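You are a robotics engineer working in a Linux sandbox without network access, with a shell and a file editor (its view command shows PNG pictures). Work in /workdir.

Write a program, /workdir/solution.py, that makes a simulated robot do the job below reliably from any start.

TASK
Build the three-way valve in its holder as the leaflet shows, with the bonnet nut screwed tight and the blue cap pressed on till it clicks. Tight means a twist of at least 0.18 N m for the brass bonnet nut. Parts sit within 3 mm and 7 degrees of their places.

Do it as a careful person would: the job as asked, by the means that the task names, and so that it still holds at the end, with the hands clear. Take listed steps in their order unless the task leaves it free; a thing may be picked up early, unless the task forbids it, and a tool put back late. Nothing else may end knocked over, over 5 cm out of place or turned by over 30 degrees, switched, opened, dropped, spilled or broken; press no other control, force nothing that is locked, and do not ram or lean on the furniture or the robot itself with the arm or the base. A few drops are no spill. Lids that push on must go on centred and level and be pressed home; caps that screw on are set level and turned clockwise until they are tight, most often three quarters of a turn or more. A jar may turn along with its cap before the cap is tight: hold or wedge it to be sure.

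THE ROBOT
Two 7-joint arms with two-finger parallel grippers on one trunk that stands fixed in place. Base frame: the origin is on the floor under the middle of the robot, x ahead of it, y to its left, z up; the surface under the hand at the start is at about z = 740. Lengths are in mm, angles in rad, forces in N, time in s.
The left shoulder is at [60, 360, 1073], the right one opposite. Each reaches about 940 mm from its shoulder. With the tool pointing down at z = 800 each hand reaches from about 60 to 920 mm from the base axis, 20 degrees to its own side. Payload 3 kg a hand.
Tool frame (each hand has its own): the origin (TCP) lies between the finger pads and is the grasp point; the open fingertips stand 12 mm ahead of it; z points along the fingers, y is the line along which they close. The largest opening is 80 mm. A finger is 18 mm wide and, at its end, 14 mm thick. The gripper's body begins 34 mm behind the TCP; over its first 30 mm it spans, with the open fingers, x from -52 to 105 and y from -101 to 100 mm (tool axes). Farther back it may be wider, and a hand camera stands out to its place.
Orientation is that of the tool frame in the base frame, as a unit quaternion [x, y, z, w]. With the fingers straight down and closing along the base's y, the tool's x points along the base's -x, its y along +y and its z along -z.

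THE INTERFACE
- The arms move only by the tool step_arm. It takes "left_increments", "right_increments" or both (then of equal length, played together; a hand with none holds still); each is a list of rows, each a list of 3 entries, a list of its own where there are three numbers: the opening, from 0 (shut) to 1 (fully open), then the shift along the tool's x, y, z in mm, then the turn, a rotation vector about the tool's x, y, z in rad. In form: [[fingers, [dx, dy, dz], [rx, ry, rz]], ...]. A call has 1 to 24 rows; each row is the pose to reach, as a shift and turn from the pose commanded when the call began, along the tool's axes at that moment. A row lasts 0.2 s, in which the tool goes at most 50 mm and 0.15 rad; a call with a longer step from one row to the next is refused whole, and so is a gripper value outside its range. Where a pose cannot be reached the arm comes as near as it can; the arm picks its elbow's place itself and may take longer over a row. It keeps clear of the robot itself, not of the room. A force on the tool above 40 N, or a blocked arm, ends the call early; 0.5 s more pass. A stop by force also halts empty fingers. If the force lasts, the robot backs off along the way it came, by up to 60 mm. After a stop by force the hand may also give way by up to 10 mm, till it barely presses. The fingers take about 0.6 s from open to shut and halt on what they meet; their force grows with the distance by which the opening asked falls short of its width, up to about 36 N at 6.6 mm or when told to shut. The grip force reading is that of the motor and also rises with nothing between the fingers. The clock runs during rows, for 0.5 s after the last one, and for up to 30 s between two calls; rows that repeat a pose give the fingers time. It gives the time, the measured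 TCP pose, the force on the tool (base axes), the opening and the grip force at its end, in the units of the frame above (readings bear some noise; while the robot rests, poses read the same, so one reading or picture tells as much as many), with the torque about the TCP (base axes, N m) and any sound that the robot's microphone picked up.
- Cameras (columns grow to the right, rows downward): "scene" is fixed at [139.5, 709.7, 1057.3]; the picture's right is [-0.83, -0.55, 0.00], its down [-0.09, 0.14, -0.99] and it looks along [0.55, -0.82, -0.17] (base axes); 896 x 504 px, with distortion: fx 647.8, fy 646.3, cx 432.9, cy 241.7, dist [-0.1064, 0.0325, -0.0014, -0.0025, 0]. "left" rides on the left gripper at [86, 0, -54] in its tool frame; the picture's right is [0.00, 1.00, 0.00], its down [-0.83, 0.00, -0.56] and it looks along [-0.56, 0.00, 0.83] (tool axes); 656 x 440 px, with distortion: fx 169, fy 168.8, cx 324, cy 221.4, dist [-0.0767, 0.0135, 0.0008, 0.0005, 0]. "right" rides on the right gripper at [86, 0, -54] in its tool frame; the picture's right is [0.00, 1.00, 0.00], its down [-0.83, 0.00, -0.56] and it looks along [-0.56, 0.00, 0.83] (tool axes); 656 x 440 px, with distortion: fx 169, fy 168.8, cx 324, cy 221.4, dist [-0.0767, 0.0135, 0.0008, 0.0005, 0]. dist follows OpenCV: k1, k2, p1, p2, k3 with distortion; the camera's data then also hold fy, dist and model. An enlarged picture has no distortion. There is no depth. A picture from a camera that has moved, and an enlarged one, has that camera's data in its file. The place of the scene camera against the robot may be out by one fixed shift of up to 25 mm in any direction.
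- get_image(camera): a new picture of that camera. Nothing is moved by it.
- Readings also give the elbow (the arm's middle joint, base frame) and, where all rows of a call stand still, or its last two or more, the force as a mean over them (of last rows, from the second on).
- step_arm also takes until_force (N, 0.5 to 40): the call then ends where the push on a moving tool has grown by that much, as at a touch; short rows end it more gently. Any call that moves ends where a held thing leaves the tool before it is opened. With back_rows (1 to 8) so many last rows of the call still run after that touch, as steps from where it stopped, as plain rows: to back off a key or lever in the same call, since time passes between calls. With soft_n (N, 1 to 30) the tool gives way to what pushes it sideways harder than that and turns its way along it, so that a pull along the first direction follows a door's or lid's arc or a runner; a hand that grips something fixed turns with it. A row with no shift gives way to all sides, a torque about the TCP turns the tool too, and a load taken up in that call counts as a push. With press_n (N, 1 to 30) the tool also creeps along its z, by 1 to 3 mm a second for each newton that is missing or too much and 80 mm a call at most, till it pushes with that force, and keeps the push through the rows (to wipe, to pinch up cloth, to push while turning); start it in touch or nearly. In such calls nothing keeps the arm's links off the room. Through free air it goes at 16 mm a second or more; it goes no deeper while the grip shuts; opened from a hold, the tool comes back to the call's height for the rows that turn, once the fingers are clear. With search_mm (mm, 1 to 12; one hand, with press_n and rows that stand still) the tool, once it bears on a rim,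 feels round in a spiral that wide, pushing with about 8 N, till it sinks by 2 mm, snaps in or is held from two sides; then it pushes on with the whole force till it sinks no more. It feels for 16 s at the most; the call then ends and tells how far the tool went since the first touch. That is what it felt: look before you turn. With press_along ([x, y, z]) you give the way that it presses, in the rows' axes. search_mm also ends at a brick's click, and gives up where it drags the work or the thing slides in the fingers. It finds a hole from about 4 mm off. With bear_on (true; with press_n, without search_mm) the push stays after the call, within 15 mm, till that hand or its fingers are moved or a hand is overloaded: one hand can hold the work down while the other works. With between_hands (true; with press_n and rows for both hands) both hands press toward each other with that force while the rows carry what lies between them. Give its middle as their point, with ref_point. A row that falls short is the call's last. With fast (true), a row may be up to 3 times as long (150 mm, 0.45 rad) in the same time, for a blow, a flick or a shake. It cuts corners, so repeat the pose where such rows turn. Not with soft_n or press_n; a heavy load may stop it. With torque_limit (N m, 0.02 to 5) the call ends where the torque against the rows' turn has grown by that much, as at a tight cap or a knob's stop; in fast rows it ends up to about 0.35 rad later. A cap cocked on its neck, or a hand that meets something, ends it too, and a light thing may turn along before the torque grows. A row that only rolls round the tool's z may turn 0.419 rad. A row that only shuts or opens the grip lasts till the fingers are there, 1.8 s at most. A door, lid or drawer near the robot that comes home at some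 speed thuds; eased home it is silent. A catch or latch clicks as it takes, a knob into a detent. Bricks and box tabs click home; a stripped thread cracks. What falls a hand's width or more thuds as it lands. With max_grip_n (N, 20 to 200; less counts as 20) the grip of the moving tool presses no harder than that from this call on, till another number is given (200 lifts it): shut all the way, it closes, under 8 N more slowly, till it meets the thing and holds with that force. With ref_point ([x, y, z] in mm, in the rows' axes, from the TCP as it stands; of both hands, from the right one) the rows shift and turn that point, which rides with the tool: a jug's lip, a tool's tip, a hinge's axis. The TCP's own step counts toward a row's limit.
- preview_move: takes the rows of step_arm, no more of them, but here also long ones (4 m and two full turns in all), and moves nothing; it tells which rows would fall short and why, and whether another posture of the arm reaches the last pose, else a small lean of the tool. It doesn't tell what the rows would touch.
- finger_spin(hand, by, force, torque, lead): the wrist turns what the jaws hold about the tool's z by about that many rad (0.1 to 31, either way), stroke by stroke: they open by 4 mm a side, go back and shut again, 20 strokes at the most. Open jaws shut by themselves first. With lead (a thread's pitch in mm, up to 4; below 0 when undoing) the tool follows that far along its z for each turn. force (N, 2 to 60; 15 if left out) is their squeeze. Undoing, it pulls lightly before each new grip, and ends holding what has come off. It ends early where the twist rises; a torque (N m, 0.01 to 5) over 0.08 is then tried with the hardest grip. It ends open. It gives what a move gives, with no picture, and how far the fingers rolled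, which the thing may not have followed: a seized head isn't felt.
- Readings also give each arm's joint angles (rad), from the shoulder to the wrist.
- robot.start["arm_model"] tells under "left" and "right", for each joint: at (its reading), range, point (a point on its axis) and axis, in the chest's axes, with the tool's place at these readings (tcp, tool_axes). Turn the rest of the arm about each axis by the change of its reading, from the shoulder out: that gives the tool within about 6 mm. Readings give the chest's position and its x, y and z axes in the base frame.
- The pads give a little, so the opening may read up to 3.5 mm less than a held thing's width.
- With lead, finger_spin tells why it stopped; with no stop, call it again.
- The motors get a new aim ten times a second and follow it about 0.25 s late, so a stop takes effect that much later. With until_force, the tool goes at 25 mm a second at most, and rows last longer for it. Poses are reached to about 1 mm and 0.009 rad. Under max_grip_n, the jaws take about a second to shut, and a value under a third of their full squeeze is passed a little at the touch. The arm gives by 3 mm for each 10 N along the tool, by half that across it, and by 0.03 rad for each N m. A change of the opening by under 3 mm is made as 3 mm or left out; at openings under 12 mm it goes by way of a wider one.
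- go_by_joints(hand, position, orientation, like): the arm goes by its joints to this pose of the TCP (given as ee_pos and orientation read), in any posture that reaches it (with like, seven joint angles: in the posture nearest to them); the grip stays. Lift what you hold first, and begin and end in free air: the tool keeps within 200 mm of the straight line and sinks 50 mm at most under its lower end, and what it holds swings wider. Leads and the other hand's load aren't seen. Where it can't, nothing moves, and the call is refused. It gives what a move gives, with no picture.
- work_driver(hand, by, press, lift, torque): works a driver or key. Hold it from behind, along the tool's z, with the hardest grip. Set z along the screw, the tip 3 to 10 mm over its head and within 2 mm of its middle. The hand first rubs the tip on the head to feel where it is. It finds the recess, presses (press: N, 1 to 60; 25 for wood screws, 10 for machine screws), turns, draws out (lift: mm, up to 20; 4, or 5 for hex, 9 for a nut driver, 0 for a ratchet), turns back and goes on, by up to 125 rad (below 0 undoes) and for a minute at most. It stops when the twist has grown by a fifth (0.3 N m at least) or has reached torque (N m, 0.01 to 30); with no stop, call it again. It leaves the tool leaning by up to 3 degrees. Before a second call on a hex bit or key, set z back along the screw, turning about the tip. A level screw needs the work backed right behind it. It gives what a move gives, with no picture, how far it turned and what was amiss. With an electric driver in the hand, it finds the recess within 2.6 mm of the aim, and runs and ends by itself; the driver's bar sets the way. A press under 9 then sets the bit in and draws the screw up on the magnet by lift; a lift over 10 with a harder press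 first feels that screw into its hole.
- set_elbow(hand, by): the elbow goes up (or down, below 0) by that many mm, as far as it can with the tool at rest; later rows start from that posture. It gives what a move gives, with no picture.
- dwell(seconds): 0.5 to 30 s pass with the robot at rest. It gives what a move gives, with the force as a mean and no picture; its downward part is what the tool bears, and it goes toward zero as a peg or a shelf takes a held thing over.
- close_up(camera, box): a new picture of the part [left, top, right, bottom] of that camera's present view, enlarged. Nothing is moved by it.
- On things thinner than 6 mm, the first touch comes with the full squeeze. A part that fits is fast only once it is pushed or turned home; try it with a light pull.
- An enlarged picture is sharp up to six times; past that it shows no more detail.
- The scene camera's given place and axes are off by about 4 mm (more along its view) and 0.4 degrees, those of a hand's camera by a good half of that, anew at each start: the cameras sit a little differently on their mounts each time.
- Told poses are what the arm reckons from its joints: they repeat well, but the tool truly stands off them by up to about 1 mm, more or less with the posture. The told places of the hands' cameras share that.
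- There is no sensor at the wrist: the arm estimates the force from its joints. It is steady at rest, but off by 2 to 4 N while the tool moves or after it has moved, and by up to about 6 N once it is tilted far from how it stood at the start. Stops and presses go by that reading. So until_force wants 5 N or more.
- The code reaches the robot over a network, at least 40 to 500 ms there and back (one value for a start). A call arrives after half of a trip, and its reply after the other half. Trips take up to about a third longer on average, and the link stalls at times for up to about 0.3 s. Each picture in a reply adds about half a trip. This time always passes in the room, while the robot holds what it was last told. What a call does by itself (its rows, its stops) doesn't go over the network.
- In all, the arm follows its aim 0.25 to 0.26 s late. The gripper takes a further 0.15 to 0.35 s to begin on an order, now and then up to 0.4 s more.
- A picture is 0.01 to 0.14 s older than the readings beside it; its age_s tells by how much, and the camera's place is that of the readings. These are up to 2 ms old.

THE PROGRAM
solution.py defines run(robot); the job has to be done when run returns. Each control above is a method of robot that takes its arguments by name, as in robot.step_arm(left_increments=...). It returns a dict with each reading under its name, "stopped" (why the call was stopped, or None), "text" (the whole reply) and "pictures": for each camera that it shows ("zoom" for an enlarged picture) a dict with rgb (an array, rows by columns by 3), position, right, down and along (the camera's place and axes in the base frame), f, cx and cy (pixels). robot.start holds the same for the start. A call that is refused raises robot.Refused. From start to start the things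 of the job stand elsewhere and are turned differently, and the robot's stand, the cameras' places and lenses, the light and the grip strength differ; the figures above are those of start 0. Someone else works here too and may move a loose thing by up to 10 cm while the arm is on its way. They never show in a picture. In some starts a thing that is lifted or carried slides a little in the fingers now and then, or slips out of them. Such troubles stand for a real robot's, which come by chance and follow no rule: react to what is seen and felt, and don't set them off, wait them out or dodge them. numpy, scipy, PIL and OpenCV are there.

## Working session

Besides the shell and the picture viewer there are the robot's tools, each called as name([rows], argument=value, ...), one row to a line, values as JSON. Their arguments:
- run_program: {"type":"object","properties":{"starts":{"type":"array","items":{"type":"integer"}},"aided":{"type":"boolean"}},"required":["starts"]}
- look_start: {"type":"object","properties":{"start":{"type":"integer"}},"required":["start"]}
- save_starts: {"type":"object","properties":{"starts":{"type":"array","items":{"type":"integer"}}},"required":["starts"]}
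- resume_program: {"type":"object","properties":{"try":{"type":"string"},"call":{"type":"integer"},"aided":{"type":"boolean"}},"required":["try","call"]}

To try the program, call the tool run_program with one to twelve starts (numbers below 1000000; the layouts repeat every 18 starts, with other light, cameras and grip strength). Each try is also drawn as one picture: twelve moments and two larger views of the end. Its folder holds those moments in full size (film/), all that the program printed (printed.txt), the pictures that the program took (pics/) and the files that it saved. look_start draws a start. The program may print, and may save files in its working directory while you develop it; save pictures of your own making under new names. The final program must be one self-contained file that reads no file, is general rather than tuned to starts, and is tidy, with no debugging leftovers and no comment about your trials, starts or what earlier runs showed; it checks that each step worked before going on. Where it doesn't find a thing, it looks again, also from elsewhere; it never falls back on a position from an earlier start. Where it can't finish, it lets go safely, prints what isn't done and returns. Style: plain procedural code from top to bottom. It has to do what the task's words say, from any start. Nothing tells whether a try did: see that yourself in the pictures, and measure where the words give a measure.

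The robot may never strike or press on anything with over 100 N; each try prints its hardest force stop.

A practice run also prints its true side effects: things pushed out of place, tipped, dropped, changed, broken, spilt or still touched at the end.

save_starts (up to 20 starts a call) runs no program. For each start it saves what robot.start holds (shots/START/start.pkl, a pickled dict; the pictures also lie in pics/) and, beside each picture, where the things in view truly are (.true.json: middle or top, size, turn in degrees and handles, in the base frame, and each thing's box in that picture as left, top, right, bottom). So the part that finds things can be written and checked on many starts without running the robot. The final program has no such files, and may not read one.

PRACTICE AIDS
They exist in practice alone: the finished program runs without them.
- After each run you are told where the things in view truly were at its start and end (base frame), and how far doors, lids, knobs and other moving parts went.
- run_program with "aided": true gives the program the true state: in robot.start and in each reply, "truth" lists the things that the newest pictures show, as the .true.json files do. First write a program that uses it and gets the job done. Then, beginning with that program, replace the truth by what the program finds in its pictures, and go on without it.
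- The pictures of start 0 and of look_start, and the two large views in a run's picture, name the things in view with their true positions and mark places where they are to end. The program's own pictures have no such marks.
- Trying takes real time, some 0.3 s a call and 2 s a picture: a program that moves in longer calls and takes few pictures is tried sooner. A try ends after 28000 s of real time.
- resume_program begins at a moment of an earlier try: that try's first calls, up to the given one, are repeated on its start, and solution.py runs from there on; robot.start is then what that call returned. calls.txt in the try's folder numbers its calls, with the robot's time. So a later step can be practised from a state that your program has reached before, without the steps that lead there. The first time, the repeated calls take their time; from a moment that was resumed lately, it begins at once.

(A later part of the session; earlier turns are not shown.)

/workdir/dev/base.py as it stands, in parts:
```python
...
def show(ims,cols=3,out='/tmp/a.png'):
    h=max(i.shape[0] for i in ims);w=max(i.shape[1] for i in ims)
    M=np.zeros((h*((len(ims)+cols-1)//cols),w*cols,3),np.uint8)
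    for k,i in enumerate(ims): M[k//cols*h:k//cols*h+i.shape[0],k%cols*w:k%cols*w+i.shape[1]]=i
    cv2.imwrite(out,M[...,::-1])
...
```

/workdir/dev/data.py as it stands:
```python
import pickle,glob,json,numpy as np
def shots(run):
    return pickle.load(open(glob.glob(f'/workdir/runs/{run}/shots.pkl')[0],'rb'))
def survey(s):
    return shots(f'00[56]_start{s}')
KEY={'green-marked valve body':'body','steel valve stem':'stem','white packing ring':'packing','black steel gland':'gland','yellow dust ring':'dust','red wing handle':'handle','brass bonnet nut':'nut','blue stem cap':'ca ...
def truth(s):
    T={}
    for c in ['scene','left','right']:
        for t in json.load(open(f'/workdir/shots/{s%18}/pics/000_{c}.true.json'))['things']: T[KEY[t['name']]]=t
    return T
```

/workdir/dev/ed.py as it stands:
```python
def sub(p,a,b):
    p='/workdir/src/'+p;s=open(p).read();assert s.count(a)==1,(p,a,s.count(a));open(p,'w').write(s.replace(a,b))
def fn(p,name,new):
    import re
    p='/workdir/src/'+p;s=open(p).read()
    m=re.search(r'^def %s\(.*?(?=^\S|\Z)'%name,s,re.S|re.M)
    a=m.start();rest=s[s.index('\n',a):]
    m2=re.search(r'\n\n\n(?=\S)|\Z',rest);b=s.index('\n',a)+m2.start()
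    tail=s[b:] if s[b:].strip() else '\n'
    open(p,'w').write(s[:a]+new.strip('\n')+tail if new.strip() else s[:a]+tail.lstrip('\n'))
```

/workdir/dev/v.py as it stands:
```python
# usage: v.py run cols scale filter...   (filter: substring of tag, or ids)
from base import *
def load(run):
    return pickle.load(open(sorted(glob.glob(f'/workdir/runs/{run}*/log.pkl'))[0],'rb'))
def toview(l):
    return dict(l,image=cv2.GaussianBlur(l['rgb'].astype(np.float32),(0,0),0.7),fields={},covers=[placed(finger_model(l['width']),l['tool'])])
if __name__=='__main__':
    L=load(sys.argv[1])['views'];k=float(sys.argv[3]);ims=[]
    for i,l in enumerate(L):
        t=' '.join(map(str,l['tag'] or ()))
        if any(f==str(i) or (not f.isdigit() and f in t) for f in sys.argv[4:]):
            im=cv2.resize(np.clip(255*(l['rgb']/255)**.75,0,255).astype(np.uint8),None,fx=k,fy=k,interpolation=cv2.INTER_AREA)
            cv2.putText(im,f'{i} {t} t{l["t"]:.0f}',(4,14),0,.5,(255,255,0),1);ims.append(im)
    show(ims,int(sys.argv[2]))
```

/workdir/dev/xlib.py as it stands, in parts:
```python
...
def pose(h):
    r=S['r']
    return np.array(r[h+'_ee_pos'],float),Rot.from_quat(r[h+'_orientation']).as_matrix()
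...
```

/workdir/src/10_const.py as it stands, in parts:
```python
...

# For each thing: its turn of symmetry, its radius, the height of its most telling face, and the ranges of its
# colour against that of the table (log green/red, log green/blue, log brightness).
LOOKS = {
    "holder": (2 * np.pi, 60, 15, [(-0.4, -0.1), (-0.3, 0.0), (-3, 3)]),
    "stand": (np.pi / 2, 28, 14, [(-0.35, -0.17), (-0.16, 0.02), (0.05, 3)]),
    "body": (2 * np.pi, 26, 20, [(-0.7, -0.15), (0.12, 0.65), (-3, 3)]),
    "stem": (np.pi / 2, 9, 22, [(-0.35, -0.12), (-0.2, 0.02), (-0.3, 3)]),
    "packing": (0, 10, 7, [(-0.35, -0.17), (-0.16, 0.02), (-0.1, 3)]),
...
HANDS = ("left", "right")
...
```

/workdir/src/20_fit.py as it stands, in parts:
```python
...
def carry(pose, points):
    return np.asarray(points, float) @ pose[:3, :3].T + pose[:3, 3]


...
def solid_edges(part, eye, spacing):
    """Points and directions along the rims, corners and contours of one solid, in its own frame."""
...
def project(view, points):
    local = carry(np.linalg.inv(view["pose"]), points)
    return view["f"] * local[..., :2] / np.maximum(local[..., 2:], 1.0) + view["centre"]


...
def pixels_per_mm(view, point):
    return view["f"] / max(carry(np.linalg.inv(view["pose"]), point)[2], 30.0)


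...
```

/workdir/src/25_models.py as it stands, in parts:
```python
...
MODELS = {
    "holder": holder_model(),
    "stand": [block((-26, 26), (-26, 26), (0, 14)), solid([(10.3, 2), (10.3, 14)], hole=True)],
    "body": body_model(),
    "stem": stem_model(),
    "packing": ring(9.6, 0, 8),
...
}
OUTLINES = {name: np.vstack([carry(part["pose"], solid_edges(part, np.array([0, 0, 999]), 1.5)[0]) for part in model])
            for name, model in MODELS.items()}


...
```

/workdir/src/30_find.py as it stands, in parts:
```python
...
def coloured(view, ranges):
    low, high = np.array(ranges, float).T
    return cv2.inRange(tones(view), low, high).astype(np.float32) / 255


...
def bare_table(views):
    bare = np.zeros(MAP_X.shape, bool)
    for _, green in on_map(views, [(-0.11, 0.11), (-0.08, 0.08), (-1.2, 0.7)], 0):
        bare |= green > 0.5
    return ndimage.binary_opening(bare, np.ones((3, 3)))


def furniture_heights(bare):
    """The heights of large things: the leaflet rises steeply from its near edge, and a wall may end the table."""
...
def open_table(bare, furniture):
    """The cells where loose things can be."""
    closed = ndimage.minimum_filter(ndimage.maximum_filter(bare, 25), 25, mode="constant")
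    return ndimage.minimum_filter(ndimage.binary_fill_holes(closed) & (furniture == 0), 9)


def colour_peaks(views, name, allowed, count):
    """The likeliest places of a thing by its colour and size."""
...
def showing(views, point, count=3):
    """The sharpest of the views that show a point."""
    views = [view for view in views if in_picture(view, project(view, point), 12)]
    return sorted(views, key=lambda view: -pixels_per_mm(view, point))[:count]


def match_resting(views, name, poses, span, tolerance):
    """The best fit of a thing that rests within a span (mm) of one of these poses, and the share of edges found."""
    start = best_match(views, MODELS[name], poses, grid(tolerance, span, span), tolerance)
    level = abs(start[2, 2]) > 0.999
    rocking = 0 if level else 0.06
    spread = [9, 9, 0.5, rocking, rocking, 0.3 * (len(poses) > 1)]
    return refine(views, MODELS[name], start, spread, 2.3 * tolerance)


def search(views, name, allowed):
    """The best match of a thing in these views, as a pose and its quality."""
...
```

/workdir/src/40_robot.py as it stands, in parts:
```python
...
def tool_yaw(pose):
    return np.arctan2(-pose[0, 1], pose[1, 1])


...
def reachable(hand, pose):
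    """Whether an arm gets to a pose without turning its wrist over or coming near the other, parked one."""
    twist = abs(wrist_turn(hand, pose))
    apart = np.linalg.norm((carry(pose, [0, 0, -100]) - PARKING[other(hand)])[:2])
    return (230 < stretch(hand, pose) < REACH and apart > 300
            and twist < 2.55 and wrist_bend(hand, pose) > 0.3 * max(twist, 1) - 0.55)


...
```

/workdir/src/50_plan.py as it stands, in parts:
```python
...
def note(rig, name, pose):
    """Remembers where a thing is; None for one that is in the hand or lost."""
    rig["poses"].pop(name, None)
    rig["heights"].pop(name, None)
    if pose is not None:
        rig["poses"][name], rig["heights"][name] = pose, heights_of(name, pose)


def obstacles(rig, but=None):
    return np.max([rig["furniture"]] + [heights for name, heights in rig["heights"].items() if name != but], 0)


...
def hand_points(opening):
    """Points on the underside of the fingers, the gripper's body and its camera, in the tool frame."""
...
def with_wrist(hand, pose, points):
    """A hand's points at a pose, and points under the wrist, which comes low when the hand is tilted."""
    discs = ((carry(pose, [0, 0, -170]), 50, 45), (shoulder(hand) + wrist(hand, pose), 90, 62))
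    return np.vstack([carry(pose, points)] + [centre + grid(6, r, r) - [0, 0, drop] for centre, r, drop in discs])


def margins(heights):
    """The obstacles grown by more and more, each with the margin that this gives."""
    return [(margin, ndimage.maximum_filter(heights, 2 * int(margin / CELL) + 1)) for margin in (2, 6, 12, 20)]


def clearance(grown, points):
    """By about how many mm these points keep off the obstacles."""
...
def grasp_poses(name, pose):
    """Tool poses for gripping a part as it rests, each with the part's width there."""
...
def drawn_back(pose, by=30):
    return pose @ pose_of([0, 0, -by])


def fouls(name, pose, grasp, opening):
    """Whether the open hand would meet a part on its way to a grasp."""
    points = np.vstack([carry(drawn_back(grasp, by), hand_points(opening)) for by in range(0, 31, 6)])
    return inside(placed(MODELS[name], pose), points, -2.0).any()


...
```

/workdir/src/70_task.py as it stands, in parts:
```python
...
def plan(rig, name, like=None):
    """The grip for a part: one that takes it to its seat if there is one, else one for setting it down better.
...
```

```bash
cd /workdir; for s in 1 3 4; do echo == $s; grep -v -E "^=|^    [a-z]+ \(|^calib" runs/027_start$s/printed.txt | cut -c1-200 | head -70; done
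```

```text
== 1
  rests [(0, 0.88), (92, 0.17), (180, 0.31)]
t93 gland right FETCH tilt 24 yaw 180 table [814.5 -16.  740.8] yaw -0.0 lean 0.0 0.88
  elbow [0.393, 1.068, 0.073, 1.218, -0.476, 0.518, -2.351] [-0.3 -0.7 -0.2] ['right hand out of reach, approached as far as the arm can: row 1']
  held gland [-3.4  0.  15.5] same [-3.8 -0.1 15.5] 0.76 slid [-4.3 -0.1 15.8] [-0.  -0.5 -0. ] 0.73
  put down gland tool [ 777. -130.  756.] yaw -180 tilt 24 part [ 780. -130.  740.] yaw -0.0 lean 0.1
  elbow [0.258, 0.911, 0.035, 1.581, -0.513, 0.278, -2.398] [-0.5 -0.9 -1.1] ['right hand out of reach, approached as far as the arm can: row 1']
  t115 r {'until_force': 5} [776.9, -131.2, 756.1] F [-0.5, -0.8, -0.2] w 24.7 ['stopped in row 17 (right hand): touch']
  rests [(0, 0.77), (91, 0.35), (180, 0.5)]
t139 cap left FETCH tilt 25 yaw -50 table [730.2 142.9 740.4] yaw -0.0 lean 0.0 0.77
  elbow [0.192, 0.735, 0.126, 1.852, 0.236, 0.246, -0.648] [-0.2  0.3 -0.1] ['left hand out of reach, approached as far as the arm can: row 1']
  held cap [ 2.4 -0.  15.5] same [ 2.5 -0.  15.5] 0.49 slid [ 1.2 -0.  16.3] [ 0.1 -0.8  0. ] 0.78
  put down cap tool [637. 313. 756.] yaw -40 tilt 20 part [640.1 309.9 740.1] yaw -0.0 lean 0.9
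  elbow [-0.286, 0.593, 0.367, 2.248, 0.318, 0.066, -1.021] [-0.6 -0.6 -0.4] ['left hand out of reach, approached as far as the arm can: row 1']
  t161 l {'until_force': 5} [635.8, 312.7, 755.6] F [0.4, 1.1, 0.6] w 17.1 ['stopped in row 17 (left hand): touch']
    (0, 0) [(0.52, 0.87), (0.38, 0.56), (0.39, 0.65), (0.45, 0.94)]
    (-90, 90) [(0.29, 0.41), (0.31, 0.46), (0.37, 0.58), (0.35, 0.71)]
    (45, 122) [(0.25, 0.63), (0.28, 0.57), (0.31, 0.22), (0.24, 0.3)]
    (135, 122) [(0.29, 0.31), (0.26, 0.47), (0.21, 0.31), (0.26, 0.49)]
    (90, 133) [(0.23, 0.29), (0.27, 0.48), (0.25, 0.52), (0.21, 0.3)]
    (0, 133) [(0.26, 0.57), (0.25, 0.13), (0.2, 0.39), (0.24, 0.55)]
    (180, 133) [(0.18, 0.28), (0.24, 0.11), (0.22, 0.39), (0.28, 0.34)]
    (0, 180) [(0.24, 0.37), (0.23, 0.38), (0.2, 0.43), (0.28, 0.56)]
  rests [(0, 0.52), (91, 0.35), (121, 0.25), (124, 0.26), (133, 0.25), (133, 0.26), (134, 0.22), (180, 0.28)]
t171 body left direct tilt 0 yaw -38 table [622.6 164.5 740.2] yaw -4.8 lean 0.0 0.52
NOTE dropped body from [623. 164. 867.] 0.72
Mishap: injected drop.
survey stem [771.4 117.6 740. ] yaw -3.5 lean 0.0 0.45
Mishap: the body can't be seen or got at where it was thought to be.
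Mishap: the body can't be seen or got at where it was thought to be.
survey body [713.6 137.9 777.6] yaw 176.2 lean 123.1 0.37
  J5 left [0.389, 0.668, -0.023, 1.81, 1.166, 0.309, -1.557] [725.5, 123.3, 846.2]
  J5 left [0.291, 0.555, 0.026, 2.009, 1.379, 0.295, -1.859] [676.7, 181.2, 836.4]
    (45, 122) [(0.58, 0.8), (0.34, 0.75), (0.3, 0.86), (0.3, 0.6)]
  rests [(121, 0.58)]
t399 body left FETCH tilt 34 yaw -50 table [689.1 142.7 778.2] yaw 73.7 lean 120.9 0.58
Mishap: the body can't be seen or got at where it was thought to be.
survey body [686.4 124.6 783.3] yaw 90.6 lean 132.2 0.4
    (90, 133) [(0.26, 0.64), (0.25, 0.32), (0.21, 0.66), (0.23, 0.55)]
    (0, 133) [(0.21, 0.0), (0.3, 0.56), (0.23, 0.68), (0.27, 0.33)]
    (180, 133) [(0.23, 0.24), (0.26, 0.33), (0.3, 0.6), (0.27, 0.63)]
    (45, 122) [(0.21, 0.0), (0.24, 0.18), (0.25, 0.67), (0.25, 0.55)]
    (135, 122) [(0.25, 0.33), (0.22, 0.17), (0.21, 0.33), (0.19, 0.0)]
    (-90, 90) [(0.21, 0.0), (0.22, 0.0), (0.16, 0.11), (0.19, 0.11)]
    (0, 180) [(0.3, 0.33), (0.19, 0.17), (0.25, 0.35), (0.2, 0.33)]
    (0, 0) [(0.19, 0.0), (0.21, 0.33), (0.23, 0.33), (0.17, 0.0)]
  rests [(131, 0.26), (131, 0.23), (133, 0.3), (122, 0.25), (120, 0.25), (90, 0.19), (180, 0.3), (0, 0.23)]
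t480 body left FETCH tilt 8 yaw -1 table [723.8 134.4 783.4] yaw 1.8 lean 133.2 0.3
Mishap: the body can't be seen or got at where it was thought to be.
survey body [707.7 127.4 777.7] yaw -93.6 lean 122.1 0.4
  J5 left [2.627, -0.99, -2.304, 1.838, -1.075, 0.225, 0.073] [719.5, 113.8, 847.0]
  J5 left [2.494, -0.885, -2.34, 2.049, -1.159, 0.099, 0.117] [670.0, 170.0, 836.4]
    (45, 122) [(0.53, 0.84), (0.29, 0.74), (0.3, 0.67), (0.28, 0.61)]
    (135, 122) [(0.37, 0.73), (0.25, 0.54), (0.41, 0.93), (0.34, 0.87)]
    (90, 133) [(0.32, 0.74), (0.26, 0.51), (0.3, 0.8), (0.24, 0.6)]
    (0, 133) [(0.29, 0.61), (0.26, 0.74), (0.29, 0.39), (0.3, 0.62)]
    (180, 133) [(0.27, 0.4), (0.28, 0.61), (0.3, 0.72), (0.28, 0.93)]
    (-90, 90) [(0.28, 0.94), (0.31, 0.66), (0.28, 1.03), (0.32, 0.67)]
    (0, 180) [(0.26, 0.57), (0.3, 0.8), (0.25, 0.47), (0.28, 0.54)]
    (0, 0) [(0.24, 0.67), (0.31, 0.97), (0.27, 0.74), (0.29, 0.72)]
  rests [(121, 0.53), (123, 0.41), (133, 0.3), (133, 0.26), (136, 0.28), (90, 0.28), (180, 0.3), (0, 0.31)]
t578 body left FETCH tilt 34 yaw -49 table [689.8 141.9 778.2] yaw 74.0 lean 120.7 0.53
Mishap: the body can't be seen or got at where it was thought to be.
survey body [686.3 124.8 783.3] yaw 90.2 lean 132.5 0.39
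  J5 left [2.859, -1.171, -2.164, 1.274, -1.077, 1.084, 0.784] [785.7, 114.4, 854.4]
  J5 left [2.859, -1.171, -2.164, 1.274, -1.077, 1.082, 0.784] [785.7, 114.3, 854.5]
  J5 left [2.7, -1.04, -2.131, 1.649, -1.131, 0.967, 0.958] [710.3, 115.6, 844.7]
    (90, 133) [(0.26, 0.65), (0.23, 0.33), (0.25, 0.67), (0.24, 0.53)]
    (0, 133) [(0.21, 0.0), (0.29, 0.51), (0.23, 0.33), (0.29, 0.33)]
    (180, 133) [(0.22, 0.24), (0.29, 0.41), (0.27, 0.65), (0.27, 0.71)]
    (45, 122) [(0.22, 0.01), (0.23, 0.67), (0.23, 0.67), (0.23, 0.55)]
== 3
  rests [(0, 0.7)]
t84 stem left FETCH tilt 20 yaw 7 table [799.7  53.3 740.2] yaw 1.9 lean 0.0 0.7
  elbow [0.475, 0.883, -0.08, 1.398, -0.169, 0.553, 0.593] [ 0.  -0.2 -0.2] ['left hand out of reach, approached as far as the arm can: row 1']
  held stem [21.1 -0.  65.6] same [20.7  0.1 65.6] 0.72 slid [21.9  0.  63.6] [ 0.  -0.  -0.6] 0.79
  put down stem tool [697.  50. 808.] yaw 2 tilt 20 part [700.   50.1 739.5] yaw 2.3 lean 0.1
  elbow [0.593, 0.698, -0.145, 1.796, -0.223, 0.36, 0.723] [-0.5 -0.3  0.4] ['left hand out of reach, approached as far as the arm can: row 1']
  t105 l {'until_force': 5} [697.1, 49.5, 809.3] F [-0.8, -0.7, 1.4] w 6.3 ['stopped in row 17 (left hand): touch']
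  rests [(0, 0.89), (89, 0.29)]
t125 packing right FETCH tilt 14 yaw 10 table [773.1   0.9 740.3] yaw -0.0 lean 0.0 0.89
  held packing [ 1.   0.  15.3] same [ 0.8 -0.  15.2] 0.89 slid [ 1.3 -0.  14.8] [-0.  -0.2  0. ] 0.92
  put down packing tool [599. 150. 755.] yaw 10 tilt 8 part [600. 150. 740.] yaw -0.0 lean 0.1
  t144 r {'until_force': 5} [599.5, 148.7, 755.4] F [0.3, 0.0, 1.4] w 18.3 ['stopped in row 17 (right hand): touch']
  rests [(0, 0.84), (90, 0.27), (180, 0.69)]
t156 nut right FETCH tilt 25 yaw -20 table [825.8 -72.4 740.7] yaw 9.6 lean 0.0 0.84
  elbow [0.593, 1.068, -0.274, 1.232, -0.15, 0.567, 0.972] [ 0.9 -0.9 -0.5] ['right hand out of reach, approached as far as the arm can: row 1']
  held nut [ 5.1 -0.  19.4] same [ 4.6 -0.1 19.4] 0.84 slid [12.5 -0.  19.8] [-0.  20.5 -0.4] 0.44
  put down nut tool [ 778. -147.  760.] yaw -51 tilt 24 part [ 779.8 -149.9  740.3] yaw -20.4 lean 1.0
  elbow [0.574, 0.981, -0.298, 1.405, -0.262, 0.681, 1.494] [ 0.4 -1.   0.5] ['right hand out of reach, approached as far as the arm can: row 1']
  t179 r {'until_force': 5} [779.1, -148.0, 760.4] F [-3.6, -0.7, -0.3] w 33.9 ['stopped in row 18 (right hand): touch']
    (0, 0) [(0.57, 0.57), (0.53, 0.57), (0.59, 0.88), (0.58, 0.64)]
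  rests [(0, 0.59)]
t191 body right direct tilt 0 yaw 42 table [540.7  -3.3 740.8] yaw -108.4 lean 0.0 0.59
NOTE dropped body from [541.  -3. 876.] 0.51
Mishap: injected drop.
    (0, 0) [(0.5, 0.52), (0.65, 0.82), (0.52, 0.53), (0.56, 0.57)]
  rests [(0, 0.65)]
t263 body left direct tilt 0 yaw -50 table [576.4  72.3 740.8] yaw 157.1 lean 0.0 0.65
  valve [ 650.6 -130.1  739.6] yaw -90.2 lean 0.0 0.83
  held body [-0.  -0.  43.1] same [ 0.5 -0.  43.1] 0.63 slid [ 0.3 -0.  43. ] [ 0.1 -0.6 -0.1] 0.65
  t298 l {'until_force': 9} [650.8, -129.6, 813.5] F [-0.3, -0.5, -2.2] w 27.9 ['stopped in row 14 (left hand): touch']
  lowered body short 0.1 off [ 0.1 -0. ]
  valve [ 650.7 -129.8  739.4] yaw -90.1 lean 0.0 0.77
  on valve body [0.1 0.5 0.4] yaw -0.0 lean 0.1 [0.72]
  rests [(0, 0.72)]
t313 stem left direct tilt 0 yaw -11 table [699.6  49.7 740.1] yaw 4.2 lean 0.0 0.72
  bores {1: [-0.0], 2: [0.19]}
  bores {1: [-0.0], 2: [0.19]}
  bores {1: [-0.0], 2: [0.19, 0.19], 3: [0.22]}
  bores {1: [-0.0, -0.0], 2: [0.19, 0.19], 3: [0.22], 0: [0.23]}
  rests [(0, 0.67)]
t336 stem left direct tilt 0 yaw 4 table [699.7  49.7 740.1] yaw 2.0 lean 0.0 0.67
  t352 l  [699.8, 49.2, 915.7] F [-1.1, 1.0, 0.0] w 79.8 ['heard: thud']
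NOTE dropped stem from [701.  50. 916.] 0.63
Mishap: injected drop.
Mishap: the stem can't be seen or got at where it was thought to be.
Mishap: the stem can't be seen or got at where it was thought to be.
  rests [(0, 0.33), (90, 0.21), (89, 0.37)]
t490 stem right FETCH tilt 20 yaw -9 table [ 882.3 -294.3  749.6] yaw -54.5 lean 89.0 0.37
Mishap: the stem can't be seen or got at where it was thought to be.
Mishap: the stem can't be seen or got at where it was thought to be.
Mishap: the stem can't be seen or got at where it was thought to be.
Mishap: the stem can't be seen or got at where it was thought to be.
survey stem [ 876.3 -515.9  749.6] yaw -35.7 lean 90.0 0.39
Mishap: the stem can't be seen or got at where it was thought to be.
survey stem [888.2 -24.3 749.6] yaw -53.6 lean 89.8 0.43
Mishap: the stem can't be seen or got at where it was thought to be.
Not done: the stem could not be put in. Still to go in: stem, packing, gland, nut, dust, handle, cap.
== 4
  rests [(0, 0.71), (92, 0.17)]
t73 packing right FETCH tilt 20 yaw 20 table [823.  -18.6 740.1] yaw -0.0 lean 0.0 0.71
  elbow [0.41, 1.061, 0.016, 1.267, -0.105, 0.379, 0.147] [-1.1 -0.1 -0.2] ['right hand out of reach, approached as far as the arm can: row 1']
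  t80 r {'until_force': 7} [815.1, -20.3, 766.7] F [0.2, 0.9, 5.1] w 41.0 ['stopped in row 13 (right hand): touch']
Mishap: the fingers met something on their way to the packing.
  rests [(0, 0.82), (91, 0.18)]
t128 packing left FETCH tilt 34 yaw -50 table [822.5 -19.3 740.3] yaw 0.0 lean 0.0 0.82
  elbow [0.162, 1.148, 0.387, 1.243, -0.051, 0.283, -0.588] [-0.3  0.8 -0.2] ['left hand out of reach, approached as far as the arm can: row 1']
  held packing [ 5.1  0.  15.9] same [ 4.7 -0.  15.9] 0.73 slid [10.1 -0.1 23.5] [-0. 10. -0.] 0.35
  put down packing tool [677. 194. 756.] yaw -50 tilt 34 part [680. 190. 740.] yaw -0.0 lean 0.2
  elbow [0.18, 0.677, 0.127, 1.944, 1.475, 0.248, -2.019] [0.4 0.2 1. ] ['left hand out of reach, approached as far as the arm can: row 1']
  J5 left [0.162, 0.75, 0.148, 1.895, 1.543, 0.232, -2.107] [677.4, 194.5, 756.0]
  t150 l {'until_force': 5} [677.4, 194.5, 756.0] F [-0.5, 1.5, 1.7] w 17.9 ['stopped in row 17 (left hand): touch']
  J5 left [0.162, 0.75, 0.148, 1.895, 1.543, 0.232, -2.107] [677.4, 194.4, 755.9]
  J5 left [0.19, 0.611, 0.115, 1.986, 1.403, 0.26, -1.932] [677.1, 194.1, 811.4]
  rests [(0, 0.85), (89, 0.21), (180, 0.29)]
t167 gland right FETCH tilt 25 yaw 20 table [828.3 -52.9 740.2] yaw -0.0 lean 0.0 0.85
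  elbow [0.361, 1.028, 0.023, 1.326, -0.082, 0.351, 0.087] [-1.1 -0.   0.2] ['right hand out of reach, approached as far as the arm can: row 1']
  held gland [ 3.7 -0.  15.3] same [ 3.4  0.1 15.3] 0.74 slid [-0.9  0.1 20. ] [0. 6. 0.] 0.39
  put down gland tool [ 757. -111.  756.] yaw 20 tilt 24 part [ 759.9 -110.   740.2] yaw 0.0 lean 1.0
  elbow [0.3, 0.874, 0.038, 1.689, -0.087, 0.159, 0.052] [-1.3  0.1 -0.3] ['right hand out of reach, approached as far as the arm can: row 1']
  t186 r {'until_force': 5} [755.8, -111.1, 755.9] F [-0.1, 0.5, 2.8] w 25.0 ['stopped in row 18 (right hand): touch']
    (0, 0) [(0.51, 0.58), (0.47, 0.59), (0.59, 0.87), (0.48, 0.61)]
  rests [(0, 0.59)]
t205 body left direct tilt 0 yaw -23 table [783.9 330.5 740.5] yaw -173.0 lean 0.0 0.59
  t227 l  [784.1, 329.9, 917.4] F [-1.8, 1.4, 1.0] w 79.7 ['heard: thud']
NOTE dropped body from [784. 330. 917.] 0.57
Mishap: injected drop.
survey body [877.9 177.8 755.9] yaw -20.0 lean 90.6 0.39
Mishap: the body can't be seen or got at where it was thought to be.
survey body [874.1 202.6 777.6] yaw 105.2 lean 121.6 0.43
Mishap: the body can't be seen or got at where it was thought to be.
Mishap: the body can't be seen or got at where it was thought to be.
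Mishap: the body can't be seen or got at where it was thought to be.
survey body [899.5 214.8 740. ] yaw -160.0 lean 0.0 0.41
Mishap: the body can't be seen or got at where it was thought to be.
survey body [880.2 223.4 783.4] yaw 87.5 lean 133.4 0.42
Mishap: the body can't be seen or got at where it was thought to be.
survey body [891.2 178.8 777.6] yaw -115.3 lean 121.5 0.4
Mishap: the body can't be seen or got at where it was thought to be.
survey body [865.9 180.9 755.9] yaw -92.7 lean 89.8 0.38
Mishap: the body can't be seen or got at where it was thought to be.
Not done: the body could not be put in. Still to go in: body, stem, packing, gland, nut, dust, handle, cap.
```

```bash
cd /workdir/dev; python3 - <<'E'
from v import *
for s in ('027_start1','027_start3','027_start4'):
    L=load(s)['views']
    print(s,len(L))
    print([(i,l['hand'][0],l['tag'],round(l['t'])) for i,l in enumerate(L) if i==0 or l['t']-L[i-1]['t']>8 or l['tag']!=L[i-1]['tag']])
E
```

```text
027_start1 173
[(0, 'l', None, 6), (3, 'r', None, 18), (6, 'l', None, 32), (14, 'r', None, 48), (22, 'r', ('gland', 'table'), 90), (24, 'r', ('gland', 'gripped'), 104), (25, 'r', ('gland', 'held'), 106), (26, 'l', ('cap', 'table'), 136), (28, 'l', ('cap', 'gripped'), 149), (29, 'l', ('cap', 'held'), 151), (30, 'l', ('body', 'table'), 168), (32, 'l', ('body', 'gripped'), 208), (33, 'l', ('body', 'gripped'), 221), (41, 'r', ('body', 'gripped'), 237), (49, 'r', ('body', 'gripped'), 278), (57, 'l', ('body', 'gripped'), 294), (65, 'l', ('body', 'gripped'), 334), (73, 'r', ('body', 'gripped'), 350), (81, 'l', ('body', 'table'), 397), (83, 'l', ('body', 'table'), 414), (91, 'r', ('body', 'table'), 430), (99, 'l', ('body', 'table'), 477), (101, 'l', ('body', 'table'), 514), (109, 'r', ('body', 'table'), 529),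 (117, 'l', ('body', 'table'), 575), (119, 'l', ('body', 'table'), 612), (127, 'r', ('body', 'table'), 628), (135, 'l', ('body', 'table'), 676), (137, 'l', ('body', 'table'), 712), (145, 'r', ('body', 'table'), 728), (153, 'l', ('body', 'table'), 774), (155, 'l', ('body', 'table'), 811), (163, 'r', ('body', 'table'), 827), (171, 'l', ('body', 'table'), 873)]
027_start3 199
[(0, 'l', None, 6), (3, 'r', None, 19), (6, 'l', None, 32), (14, 'r', None, 46), (22, 'l', ('stem', 'table'), 82), (24, 'l', ('stem', 'gripped'), 94), (25, 'l', ('stem', 'held'), 95), (26, 'r', ('packing', 'table'), 122), (28, 'r', ('packing', 'gripped'), 134), (29, 'r', ('packing', 'held'), 136), (30, 'r', ('nut', 'table'), 154), (32, 'r', ('nut', 'gripped'), 168), (33, 'r', ('nut', 'held'), 170), (34, 'r', ('body', 'table'), 188), (36, 'r', ('body', 'gripped'), 207), (37, 'r', ('body', 'gripped'), 220), (45, 'l', ('body', 'gripped'), 234), (53, 'l', ('body', 'table'), 261), (55, 'l', ('body', 'gripped'), 279), (56, 'l', ('body', 'valve'), 285), (58, 'l', ('body', 'held'), 288), (59, 'l', ('body', 'after'), 303), (61, 'l', ('stem', 'table'), 311), (63, 'l', ('stem', 'bores'), 317), (66, 'l', ('stem', 'table'), 334), (68, 'l', ('stem', 'gripped'), 344), (69, 'l', ('stem', 'gripped'), 357), (77, 'r', ('stem', 'gripped'), 372), (85, 'r', ('stem', 'gripped'), 399), (93, 'l', ('stem', 'gripped'), 414), (101, 'l', ('stem', 'gripped'), 450), (109, 'r', ('stem', 'gripped'), 465), (117, 'r', ('stem', 'table'), 487), (119, 'r', ('stem', 'table'), 501), (127, 'l', ('stem', 'table'), 515), (135, 'l', ('stem', 'table'), 537), (143, 'r', ('stem', 'table'), 552), (151, 'r', ('stem', 'table'), 590), (159, 'l', ('stem', 'table'), 605), (167, 'l', ('stem', 'table'), 626), (175, 'r', ('stem', 'table'), 641), (183, 'r',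 ('stem', 'table'), 681), (191, 'l', ('stem', 'table'), 696)]
027_start4 179
[(0, 'l', None, 5), (14, 'r', None, 39), (22, 'r', ('packing', 'table'), 71), (24, 'r', ('packing', 'table'), 85), (32, 'l', ('packing', 'table'), 97), (40, 'l', ('packing', 'table'), 126), (42, 'l', ('packing', 'gripped'), 137), (43, 'l', ('packing', 'held'), 138), (44, 'r', ('gland', 'table'), 166), (46, 'r', ('gland', 'gripped'), 177), (47, 'r', ('gland', 'held'), 178), (48, 'l', ('body', 'table'), 202), (50, 'l', ('body', 'gripped'), 220), (51, 'l', ('body', 'gripped'), 231), (59, 'r', ('body', 'gripped'), 243), (67, 'r', ('body', 'gripped'), 281), (75, 'l', ('body', 'gripped'), 294), (83, 'l', ('body', 'gripped'), 331), (91, 'r', ('body', 'gripped'), 344), (99, 'r', ('body', 'gripped'), 366), (107, 'l', ('body', 'gripped'), 378), (115, 'l', ('body', 'gripped'), 416), (123, 'r', ('body', 'gripped'), 428), (131, 'r', ('body', 'gripped'), 466), (139, 'l', ('body', 'gripped'), 478), (147, 'l', ('body', 'gripped'), 516), (155, 'r', ('body', 'gripped'), 528), (163, 'r', ('body', 'gripped'), 566), (171, 'l', ('body', 'gripped'), 578)]
```

View /workdir/runs/027_start1/film.png

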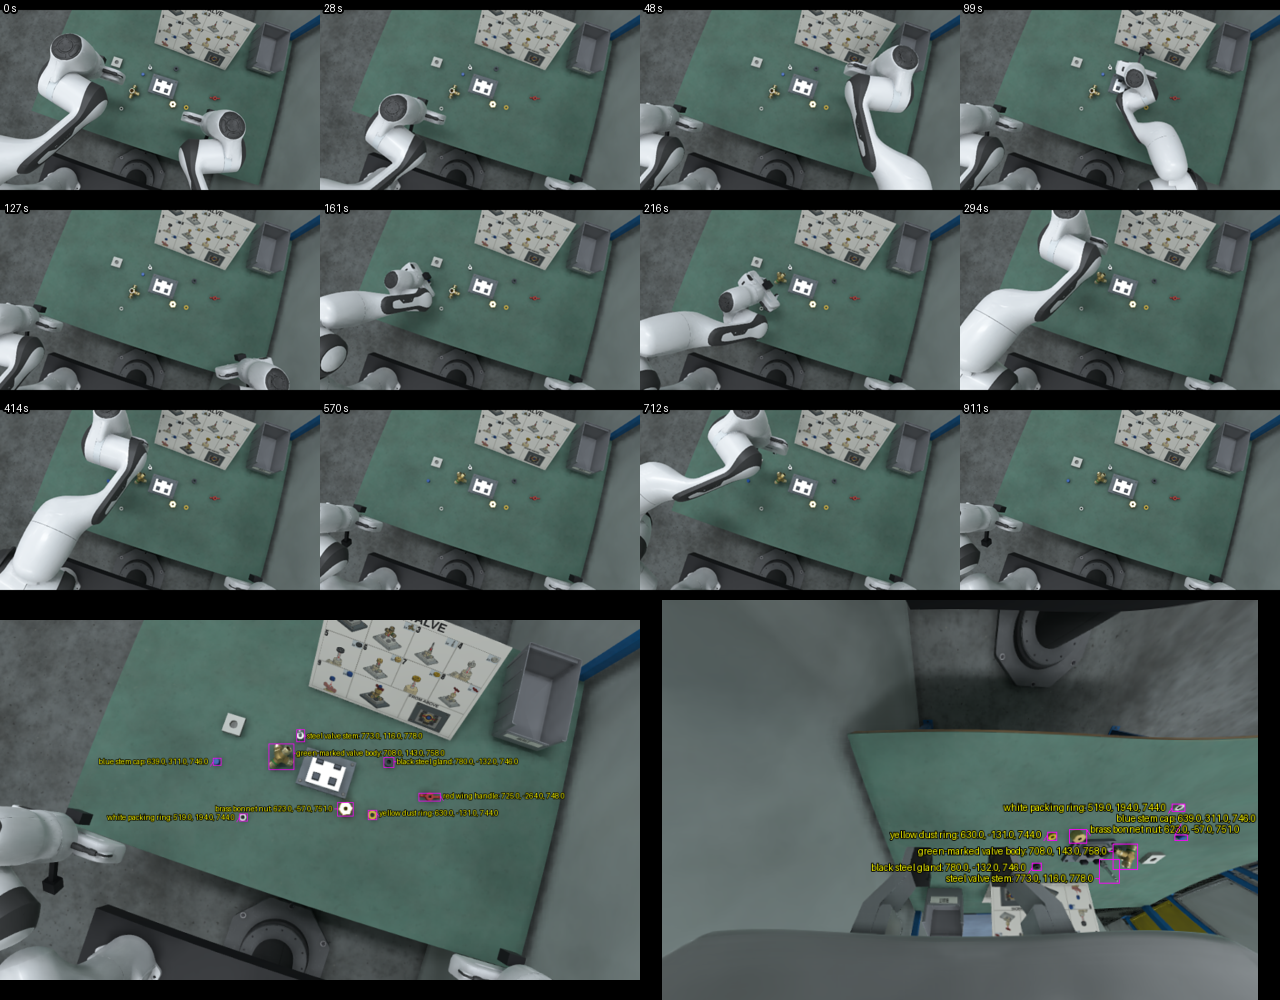

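```bash
cd /workdir; grep -E "SLIP|left the tool" runs/*/printed.txt | cut -c1-220
```

```text
runs/008_start8/printed.txt:  t213 l {} [542.1, -156.2, 882.9] F [-1.1, -0.1, -0.6] w 0.0 25.0 STOP stopped in row 4 (left hand): the held thing left the tool; the commanded pose is now the measured one 
runs/008_start8/printed.txt:<run_path>.Trouble: the left arm was stopped on its way (stopped in row 4 (left hand): the held thing left the tool; the commanded pose is now the measured one)
runs/009_start8/printed.txt:  t82 r {} [691.1, -44.3, 890.3] F [-2.5, -0.5, -0.4] w 0.0 25.5 STOP stopped in row 4 (right hand): the held thing left the tool; the commanded  
runs/009_start8/printed.txt:the right arm was stopped on its way (stopped in row 4 (right hand): the held thing left the tool; the commanded pose is now the measured one)
runs/009_start8/printed.txt:  t310 r {} [625.2, -157.6, 956.5] F [1.0, -0.6, 0.6] w 0.0 26.1 STOP stopped in row 8 (right hand): the held thing left the tool; the commanded  
runs/009_start8/printed.txt:the right arm was stopped on its way (stopped in row 8 (right hand): the held thing left the tool; the commanded pose is now the measured one)
runs/015_start14/printed.txt:  t81 l  [586.4, -81.9, 876.4] F [0.4, 0.2, 1.8] w 0.0 ['heard: thud', 'stopped in row 5 (left hand): the held thing left the tool']
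runs/015_start14/printed.txt:Mishap: the left arm was stopped on its way (stopped in row 5 (left hand): the held thing left the tool; the commanded pose is now the measured one)
runs/019_start0/printed.txt:  t104 r  [777.6, -149.1, 880.0] F [0.4, -0.8, 0.2] w 8.9 ['stopped in row 7 (right hand): the held thing left the tool']
runs/019_start0/printed.txt:Mishap: the right arm was stopped on its way (stopped in row 7 (right hand): the held thing left the tool; the commanded pose is now the measured one)
runs/019_start14/printed.txt:  t79 r  [804.4, -217.4, 781.2] F [1.4, 1.3, 0.3] w 0.0 ['stopped in row 12 (right hand): the held thing left the tool']
runs/019_start14/printed.txt:Mishap: the right arm was stopped on its way (stopped in row 12 (right hand): the held thing left the tool; the commanded pose is now the measured one)
runs/020_start0/printed.txt:  SLIP stem after 1.6 s moved [ 1.  0. 28.]
runs/020_start0/printed.txt:  t223 l  [804.5, 125.9, 835.9] F [-1.7, 1.0, -0.7] w 0.0 ['stopped in row 2 (left hand): the held thing left the tool']
runs/023_start20/printed.txt:  SLIP stem after 2.5 s moved [ -2. -12.  28.]
runs/023_start20/printed.txt:  t178 l  [653.0, 236.0, 837.1] F [-0.9, 0.8, -0.2] w 0.0 ['stopped in row 1 (left hand): the held thing left the tool']
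runs/023_start20/printed.txt:  SLIP dust after 5.9 s moved [-80.  76. 147.]
runs/023_start20/printed.txt:  t626 r  [569.5, -88.7, 900.0] F [-0.3, -0.4, 0.0] w 0.0 ['heard: thud', 'stopped in row 3 (right hand): the held thing left the tool']
runs/026_start2/printed.txt:  SLIP body after 1.5 s moved [ 0.  0. 28.]
runs/026_start2/printed.txt:  t95 l  [449.0, 90.3, 811.2] F [1.8, -0.3, -0.2] w 0.0 ['stopped in row 2 (left hand): the held thing left the tool']
runs/026_start6/printed.txt:  SLIP gland after 1.7 s moved [ 1. -7. 28.]
runs/026_start6/printed.txt:  t272 l  [557.9, 308.3, 784.6] F [-0.3, -1.0, 1.5] w 0.0 ['stopped in row 1 (left hand): the held thing left the tool']
runs/026_start6/printed.txt:  SLIP packing after 3.3 s moved [-143. -108.   47.]
runs/026_start6/printed.txt:  t464 l  [622.8, 30.9, 803.2] F [1.1, -0.1, 0.8] w 0.0 ['stopped in row 8 (left hand): the held thing left the tool']
```

```bash
cd /workdir/dev; cat > s1.py <<'E'
from v import *
import base
run,first,name=sys.argv[1],int(sys.argv[2]),sys.argv[3]
pt=np.array([float(x) for x in sys.argv[4].split(',')])
D=load(run);L=D['views'];V=[toview(l) for l in L[first:first+16]]
ims=[]
for v in showing(V,pt,6):
    u=project(v,pt).astype(int);r=60
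    im=np.pad(np.clip(255*(v['rgb']/255)**.75,0,255).astype(np.uint8),((r,r),(r,r),(0,0)))[u[1]:u[1]+2*r,u[0]:u[0]+2*r]
    m=np.pad((coloured(v,LOOKS[name][3])*255).astype(np.uint8),r)[u[1]:u[1]+2*r,u[0]:u[0]+2*r]
    ims.append(cv2.resize(np.vstack([im,np.dstack([m]*3)]),None,fx=2,fy=2,interpolation=cv2.INTER_CUBIC))
bare=bare_table(V);F=furniture_heights(bare);T=open_table(bare,F)
M=np.dstack([bare*200,T*120+bare*100,(F>0)*255]).astype(np.uint8)[::-1,::-1]
show(ims,6,'/tmp/a.png');A=cv2.imread('/tmp/a.png');M=cv2.resize(M,None,fx=1.2,fy=1.2)
W=max(A.shape[1],M.shape[1]);cv2.imwrite('/tmp/a.png',np.vstack([np.pad(x,((0,0),(0,W-x.shape[1]),(0,0))) for x in (A,M[...,::-1])]))
print(colour_peaks(V,name,T,12))
E
python3 s1.py 027_start3 69 stem 672,48,750
```

```text
[(array([386., 504., 740.]), np.float32(0.35422435)), (array([ 894., -526.,  740.]), np.float32(0.33471638)), (array([1006., -526.,  740.]), np.float32(0.31580454)), (array([690.,  48., 740.]), np.float32(0.31424958)), (array([1032.,  508.,  740.]), np.float32(0.3011232)), (array([ 624., -190.,  740.]), np.float32(0.2791847)), (array([712., 132., 740.]), np.float32(0.26531482)), (array([ 866., -368.,  740.]), np.float32(0.26133963)), (array([ 870., -212.,  740.]), np.float32(0.2380125)), (array([712., 164., 740.]), np.float32(0.23756516)), (array([874., -42., 740.]), np.float32(0.23738742)), (array([872., -88., 740.]), np.float32(0.23645228))]
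```

View /tmp/a.png

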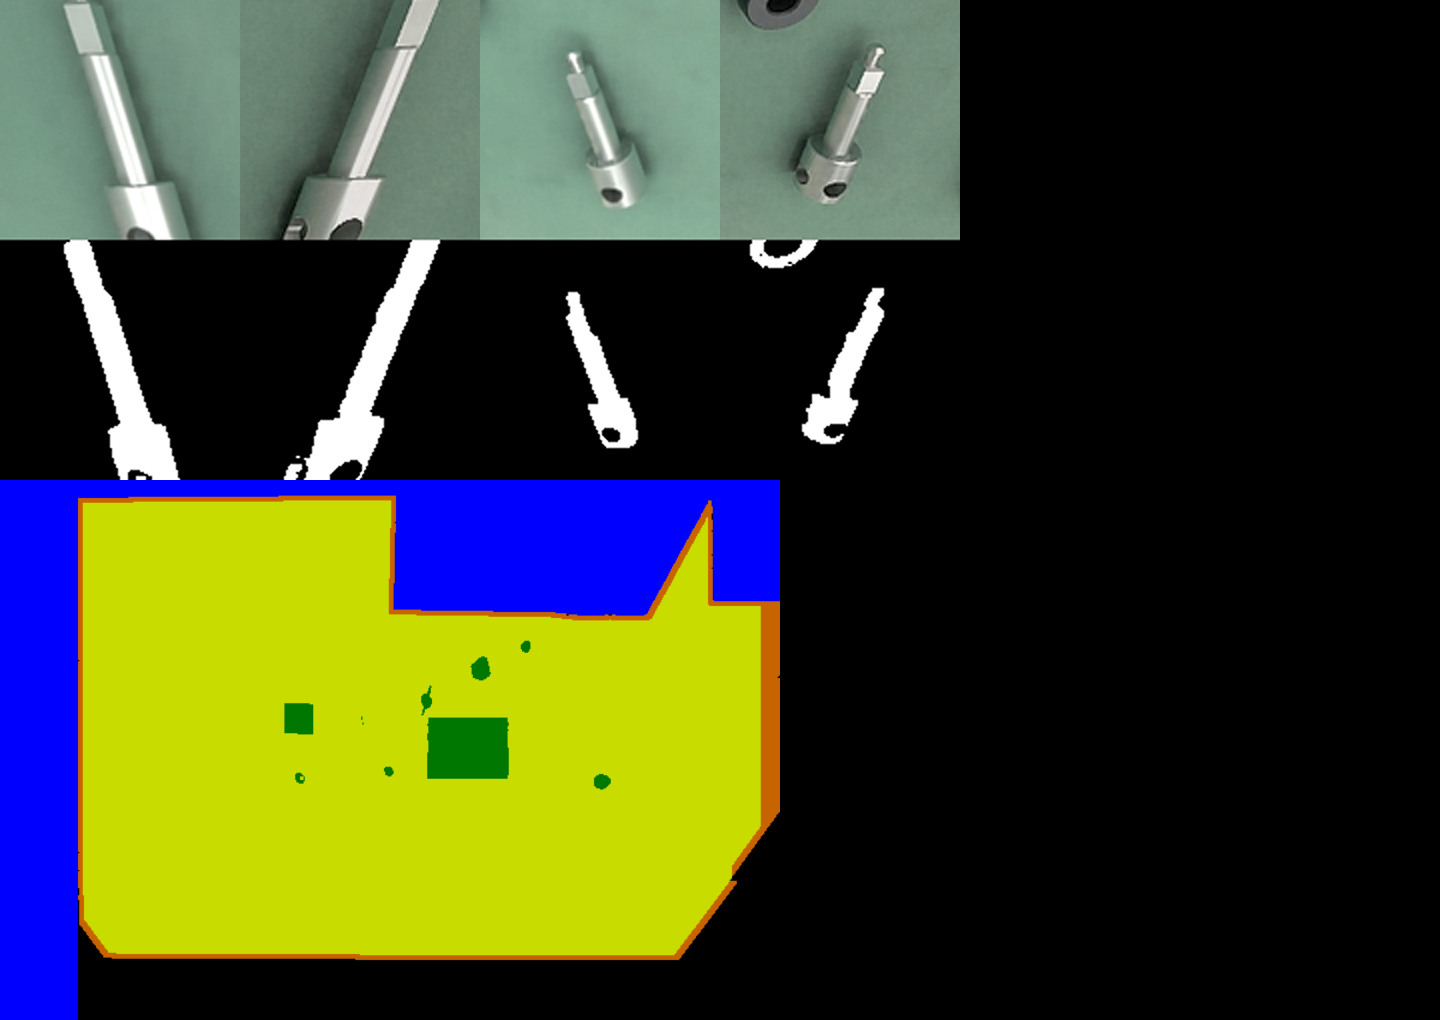

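```bash
cd /workdir/dev; cat > p1.py <<'E'
from v import *
import base
def rig_at(run,first,built=()):
    D=load(run);L=D['views'];V=[toview(l) for l in L[first:first+16]]
    bare=bare_table(V);F=furniture_heights(bare)
    rig={'poses':{},'heights':{},'built':list(built),'furniture':F,'table':open_table(bare,F),'mistaken':{}}
    for n,p in L[first]['poses'].items(): note(rig,n,p)
    return rig,V
if __name__=='__main__':
    rig,V=rig_at('027_start3',69,['body'])
    p,q=search(V,'stem',rig['table']&(obstacles(rig)==0));print(p,q)
    note(rig,'stem',p)
    print(plan(rig,'stem'))
    grown=margins(obstacles(rig,'stem'))
    for g,size in grasp_poses('stem',p):
        print(g[:3,3].round(),round(np.degrees(tool_yaw(g))),round(np.degrees(np.arccos(-g[2,2]))),[(reachable(h,g),reachable(h,drawn_back(g)),clearance(grown,with_wrist(h,g,hand_points(size+11)))) for h in HANDS],fouls('stem',p,g,size+11),fouls('stem',p,g,size+22))
E
python3 p1.py
```

```text
[[   0.7      0.699    0.149  876.376]
 [   0.102    0.109   -0.989 -519.733]
 [  -0.707    0.707    0.005  749.611]
 [   0.       0.       0.       1.   ]] 0.4881889763779528
None
[ 883. -561.  758.] -81 0 [(np.False_, np.False_, 0), (np.False_, np.False_, 0)] False False
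[ 883. -561.  758.] 99 0 [(np.False_, np.False_, 0), (np.False_, np.False_, 0)] False False
[ 882. -560.  758.] -81 8 [(np.False_, np.False_, 0), (np.False_, np.False_, 0)] False False
[ 883. -562.  758.] 99 8 [(np.False_, np.False_, 0), (np.False_, np.False_, 0)] False False
[ 882. -559.  758.] -81 14 [(np.False_, np.False_, 0), (np.False_, np.False_, 0)] False False
[ 883. -563.  758.] 99 14 [(np.False_, np.False_, 0), (np.False_, np.False_, 0)] False False
[ 882. -559.  757.] -81 20 [(np.False_, np.False_, 0), (np.False_, np.False_, 0)] False False
[ 883. -564.  757.] 99 20 [(np.False_, np.False_, 0), (np.False_, np.False_, 0)] False False
[ 882. -558.  757.] -81 25 [(np.False_, np.False_, 0), (np.False_, np.False_, 0)] False False
[ 883. -565.  757.] 99 25 [(np.False_, np.False_, 0), (np.False_, np.False_, 0)] False False
[ 882. -557.  757.] -81 30 [(np.False_, np.False_, 0), (np.False_, np.False_, 0)] False False
[ 883. -565.  757.] 99 30 [(np.False_, np.False_, 0), (np.False_, np.False_, 0)] False False
[ 882. -557.  756.] -81 34 [(np.False_, np.False_, 0), (np.False_, np.False_, 0)] False False
[ 883. -566.  756.] 99 34 [(np.False_, np.False_, 0), (np.False_, np.False_, 0)] False False
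[ 883. -563.  758.] -81 14 [(np.False_, np.False_, 0), (np.False_, np.False_, 0)] False False
[ 882. -559.  758.] 99 14 [(np.False_, np.False_, 0), (np.False_, np.False_, 0)] False False
[ 883. -564.  757.] -81 24 [(np.False_, np.False_, 0), (np.False_, np.False_, 0)] False False
[ 882. -558.  757.] 99 24 [(np.False_, np.False_, 0), (np.False_, np.False_, 0)] False False
[ 883. -565.  757.] -81 32 [(np.False_, np.False_, 0), (np.False_, np.False_, 0)] False False
[ 882. -557.  757.] 99 32 [(np.False_, np.False_, 0), (np.False_, np.False_, 0)] False False
[ 883. -566.  756.] -81 40 [(np.False_, np.False_, 0), (np.False_, np.False_, 0)] False False
[ 882. -556.  756.] 99 40 [(np.False_, np.False_, 0), (np.False_, np.False_, 0)] False False
[ 884. -567.  756.] -81 49 [(np.False_, np.False_, 0), (np.False_, np.False_, 0)] False False
[ 882. -555.  756.] 99 49 [(np.False_, np.False_, 0), (np.False_, np.False_, 0)] True False
```

```bash
cd /workdir/dev; cat t1.py t3.py; cat > e2.py <<'E'
from ed import *
sub('25_models.py','''OUTLINES = {name: np.vstack([carry(part["pose"], solid_edges(part, np.array([0, 0, 999]), 1.5)[0]) for part in model])
            for name, model in MODELS.items()}
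''','''PIECES = {name: [carry(part["pose"], solid_edges(part, np.array([0, 0, 999]), 1.5)[0]) for part in model]
          for name, model in MODELS.items()}
OUTLINES = {name: np.vstack(pieces) for name, pieces in PIECES.items()}
''')
sub('10_const.py','''# For each thing: its turn of symmetry''','''TABLE_COLOUR = [(-0.11, 0.11), (-0.08, 0.08), (-1.2, 0.7)]

# For each thing: its turn of symmetry''')
sub('30_find.py','[(-0.11, 0.11), (-0.08, 0.08), (-1.2, 0.7)]','TABLE_COLOUR')
sub('30_find.py','''def match_resting(''','''def filling(views, name, pose):
    """How well a thing's outline is filled, from 0 to 1: no table shows in it, and nothing of its colour around it."""
    scores = []
    for view in views:
        outside = np.ones(view["image"].shape[:2], np.uint8)
        for points in PIECES[name]:
            cv2.fillConvexPoly(outside, cv2.convexHull(np.int32(project(view, carry(pose, points)) + 0.5)), 0)
        away = cv2.distanceTransform(outside, cv2.DIST_L2, 3) / pixels_per_mm(view, pose[:3, 3])
        gaps = coloured(view, TABLE_COLOUR)[away == 0]
        spills = coloured(view, LOOKS[name][3])[(away > 1) & (away < 6)]
        scores.append(1 - gaps.mean() - spills.mean() if len(gaps) and len(spills) else 0)
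    return float(np.mean(scores))


def match_resting(''')
E
python3 e2.py
```

```text
from v import *
import time
import base
base.DEBUG=True
for s in sys.argv[1:]:
    D=load(s);L=D['views'];T=D['rig']['aim']['truth']
    for n in ORDER:
        V=[toview(l) for l in L if l['tag']==(n,'tumbled')]
        if not V: continue
        c=np.array(T[n]['centre']);t=time.time()
        P,sh=examine(V,n,upright(c[0]+3,c[1]-2,740))
        o=carry(P,OUTLINES[n]);b=carry(P,(OUTLINES[n].min(0)+OUTLINES[n].max(0))/2)
        print(s[-2:],n,'true tilt',T[n]['tilt'],'got %.0f'%np.degrees(lean_of(P)),'err',(b-c).round(1),'share %.2f'%sh,'%.1fs'%(time.time()-t))
from v import *
import time,base
base.DEBUG=False
for s in sys.argv[1:]:
    D=load(s);L=D['views'];T=D['rig']['aim'].get('truth')
    V=[toview(l) for l in L if l['tag']==('survey',)]
    rig={'poses':{},'heights':{},'mistaken':{}}
    bare=bare_table(V);rig['furniture']=furniture_heights(bare);rig['table']=open_table(bare,rig['furniture'])
    note(rig,'holder',D['rig']['poses']['holder'])
    for n in sorted(('stand',)+ORDER,key=lambda n:-LOOKS[n][1]):
        t=time.time()
        P,sh=search(V,n,rig['table']&(obstacles(rig)==0))
        if sh>.3: note(rig,n,P)
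        if n in T and P is not None:
            b=carry(P,(OUTLINES[n].min(0)+OUTLINES[n].max(0))/2)
            print(s[-2:],n,'true tilt',T[n]['tilt'],'got %.0f'%np.degrees(lean_of(P)),'err',(b-T[n]['centre']).round(1),'share %.2f'%sh,'%.1fs'%(time.time()-t))
```

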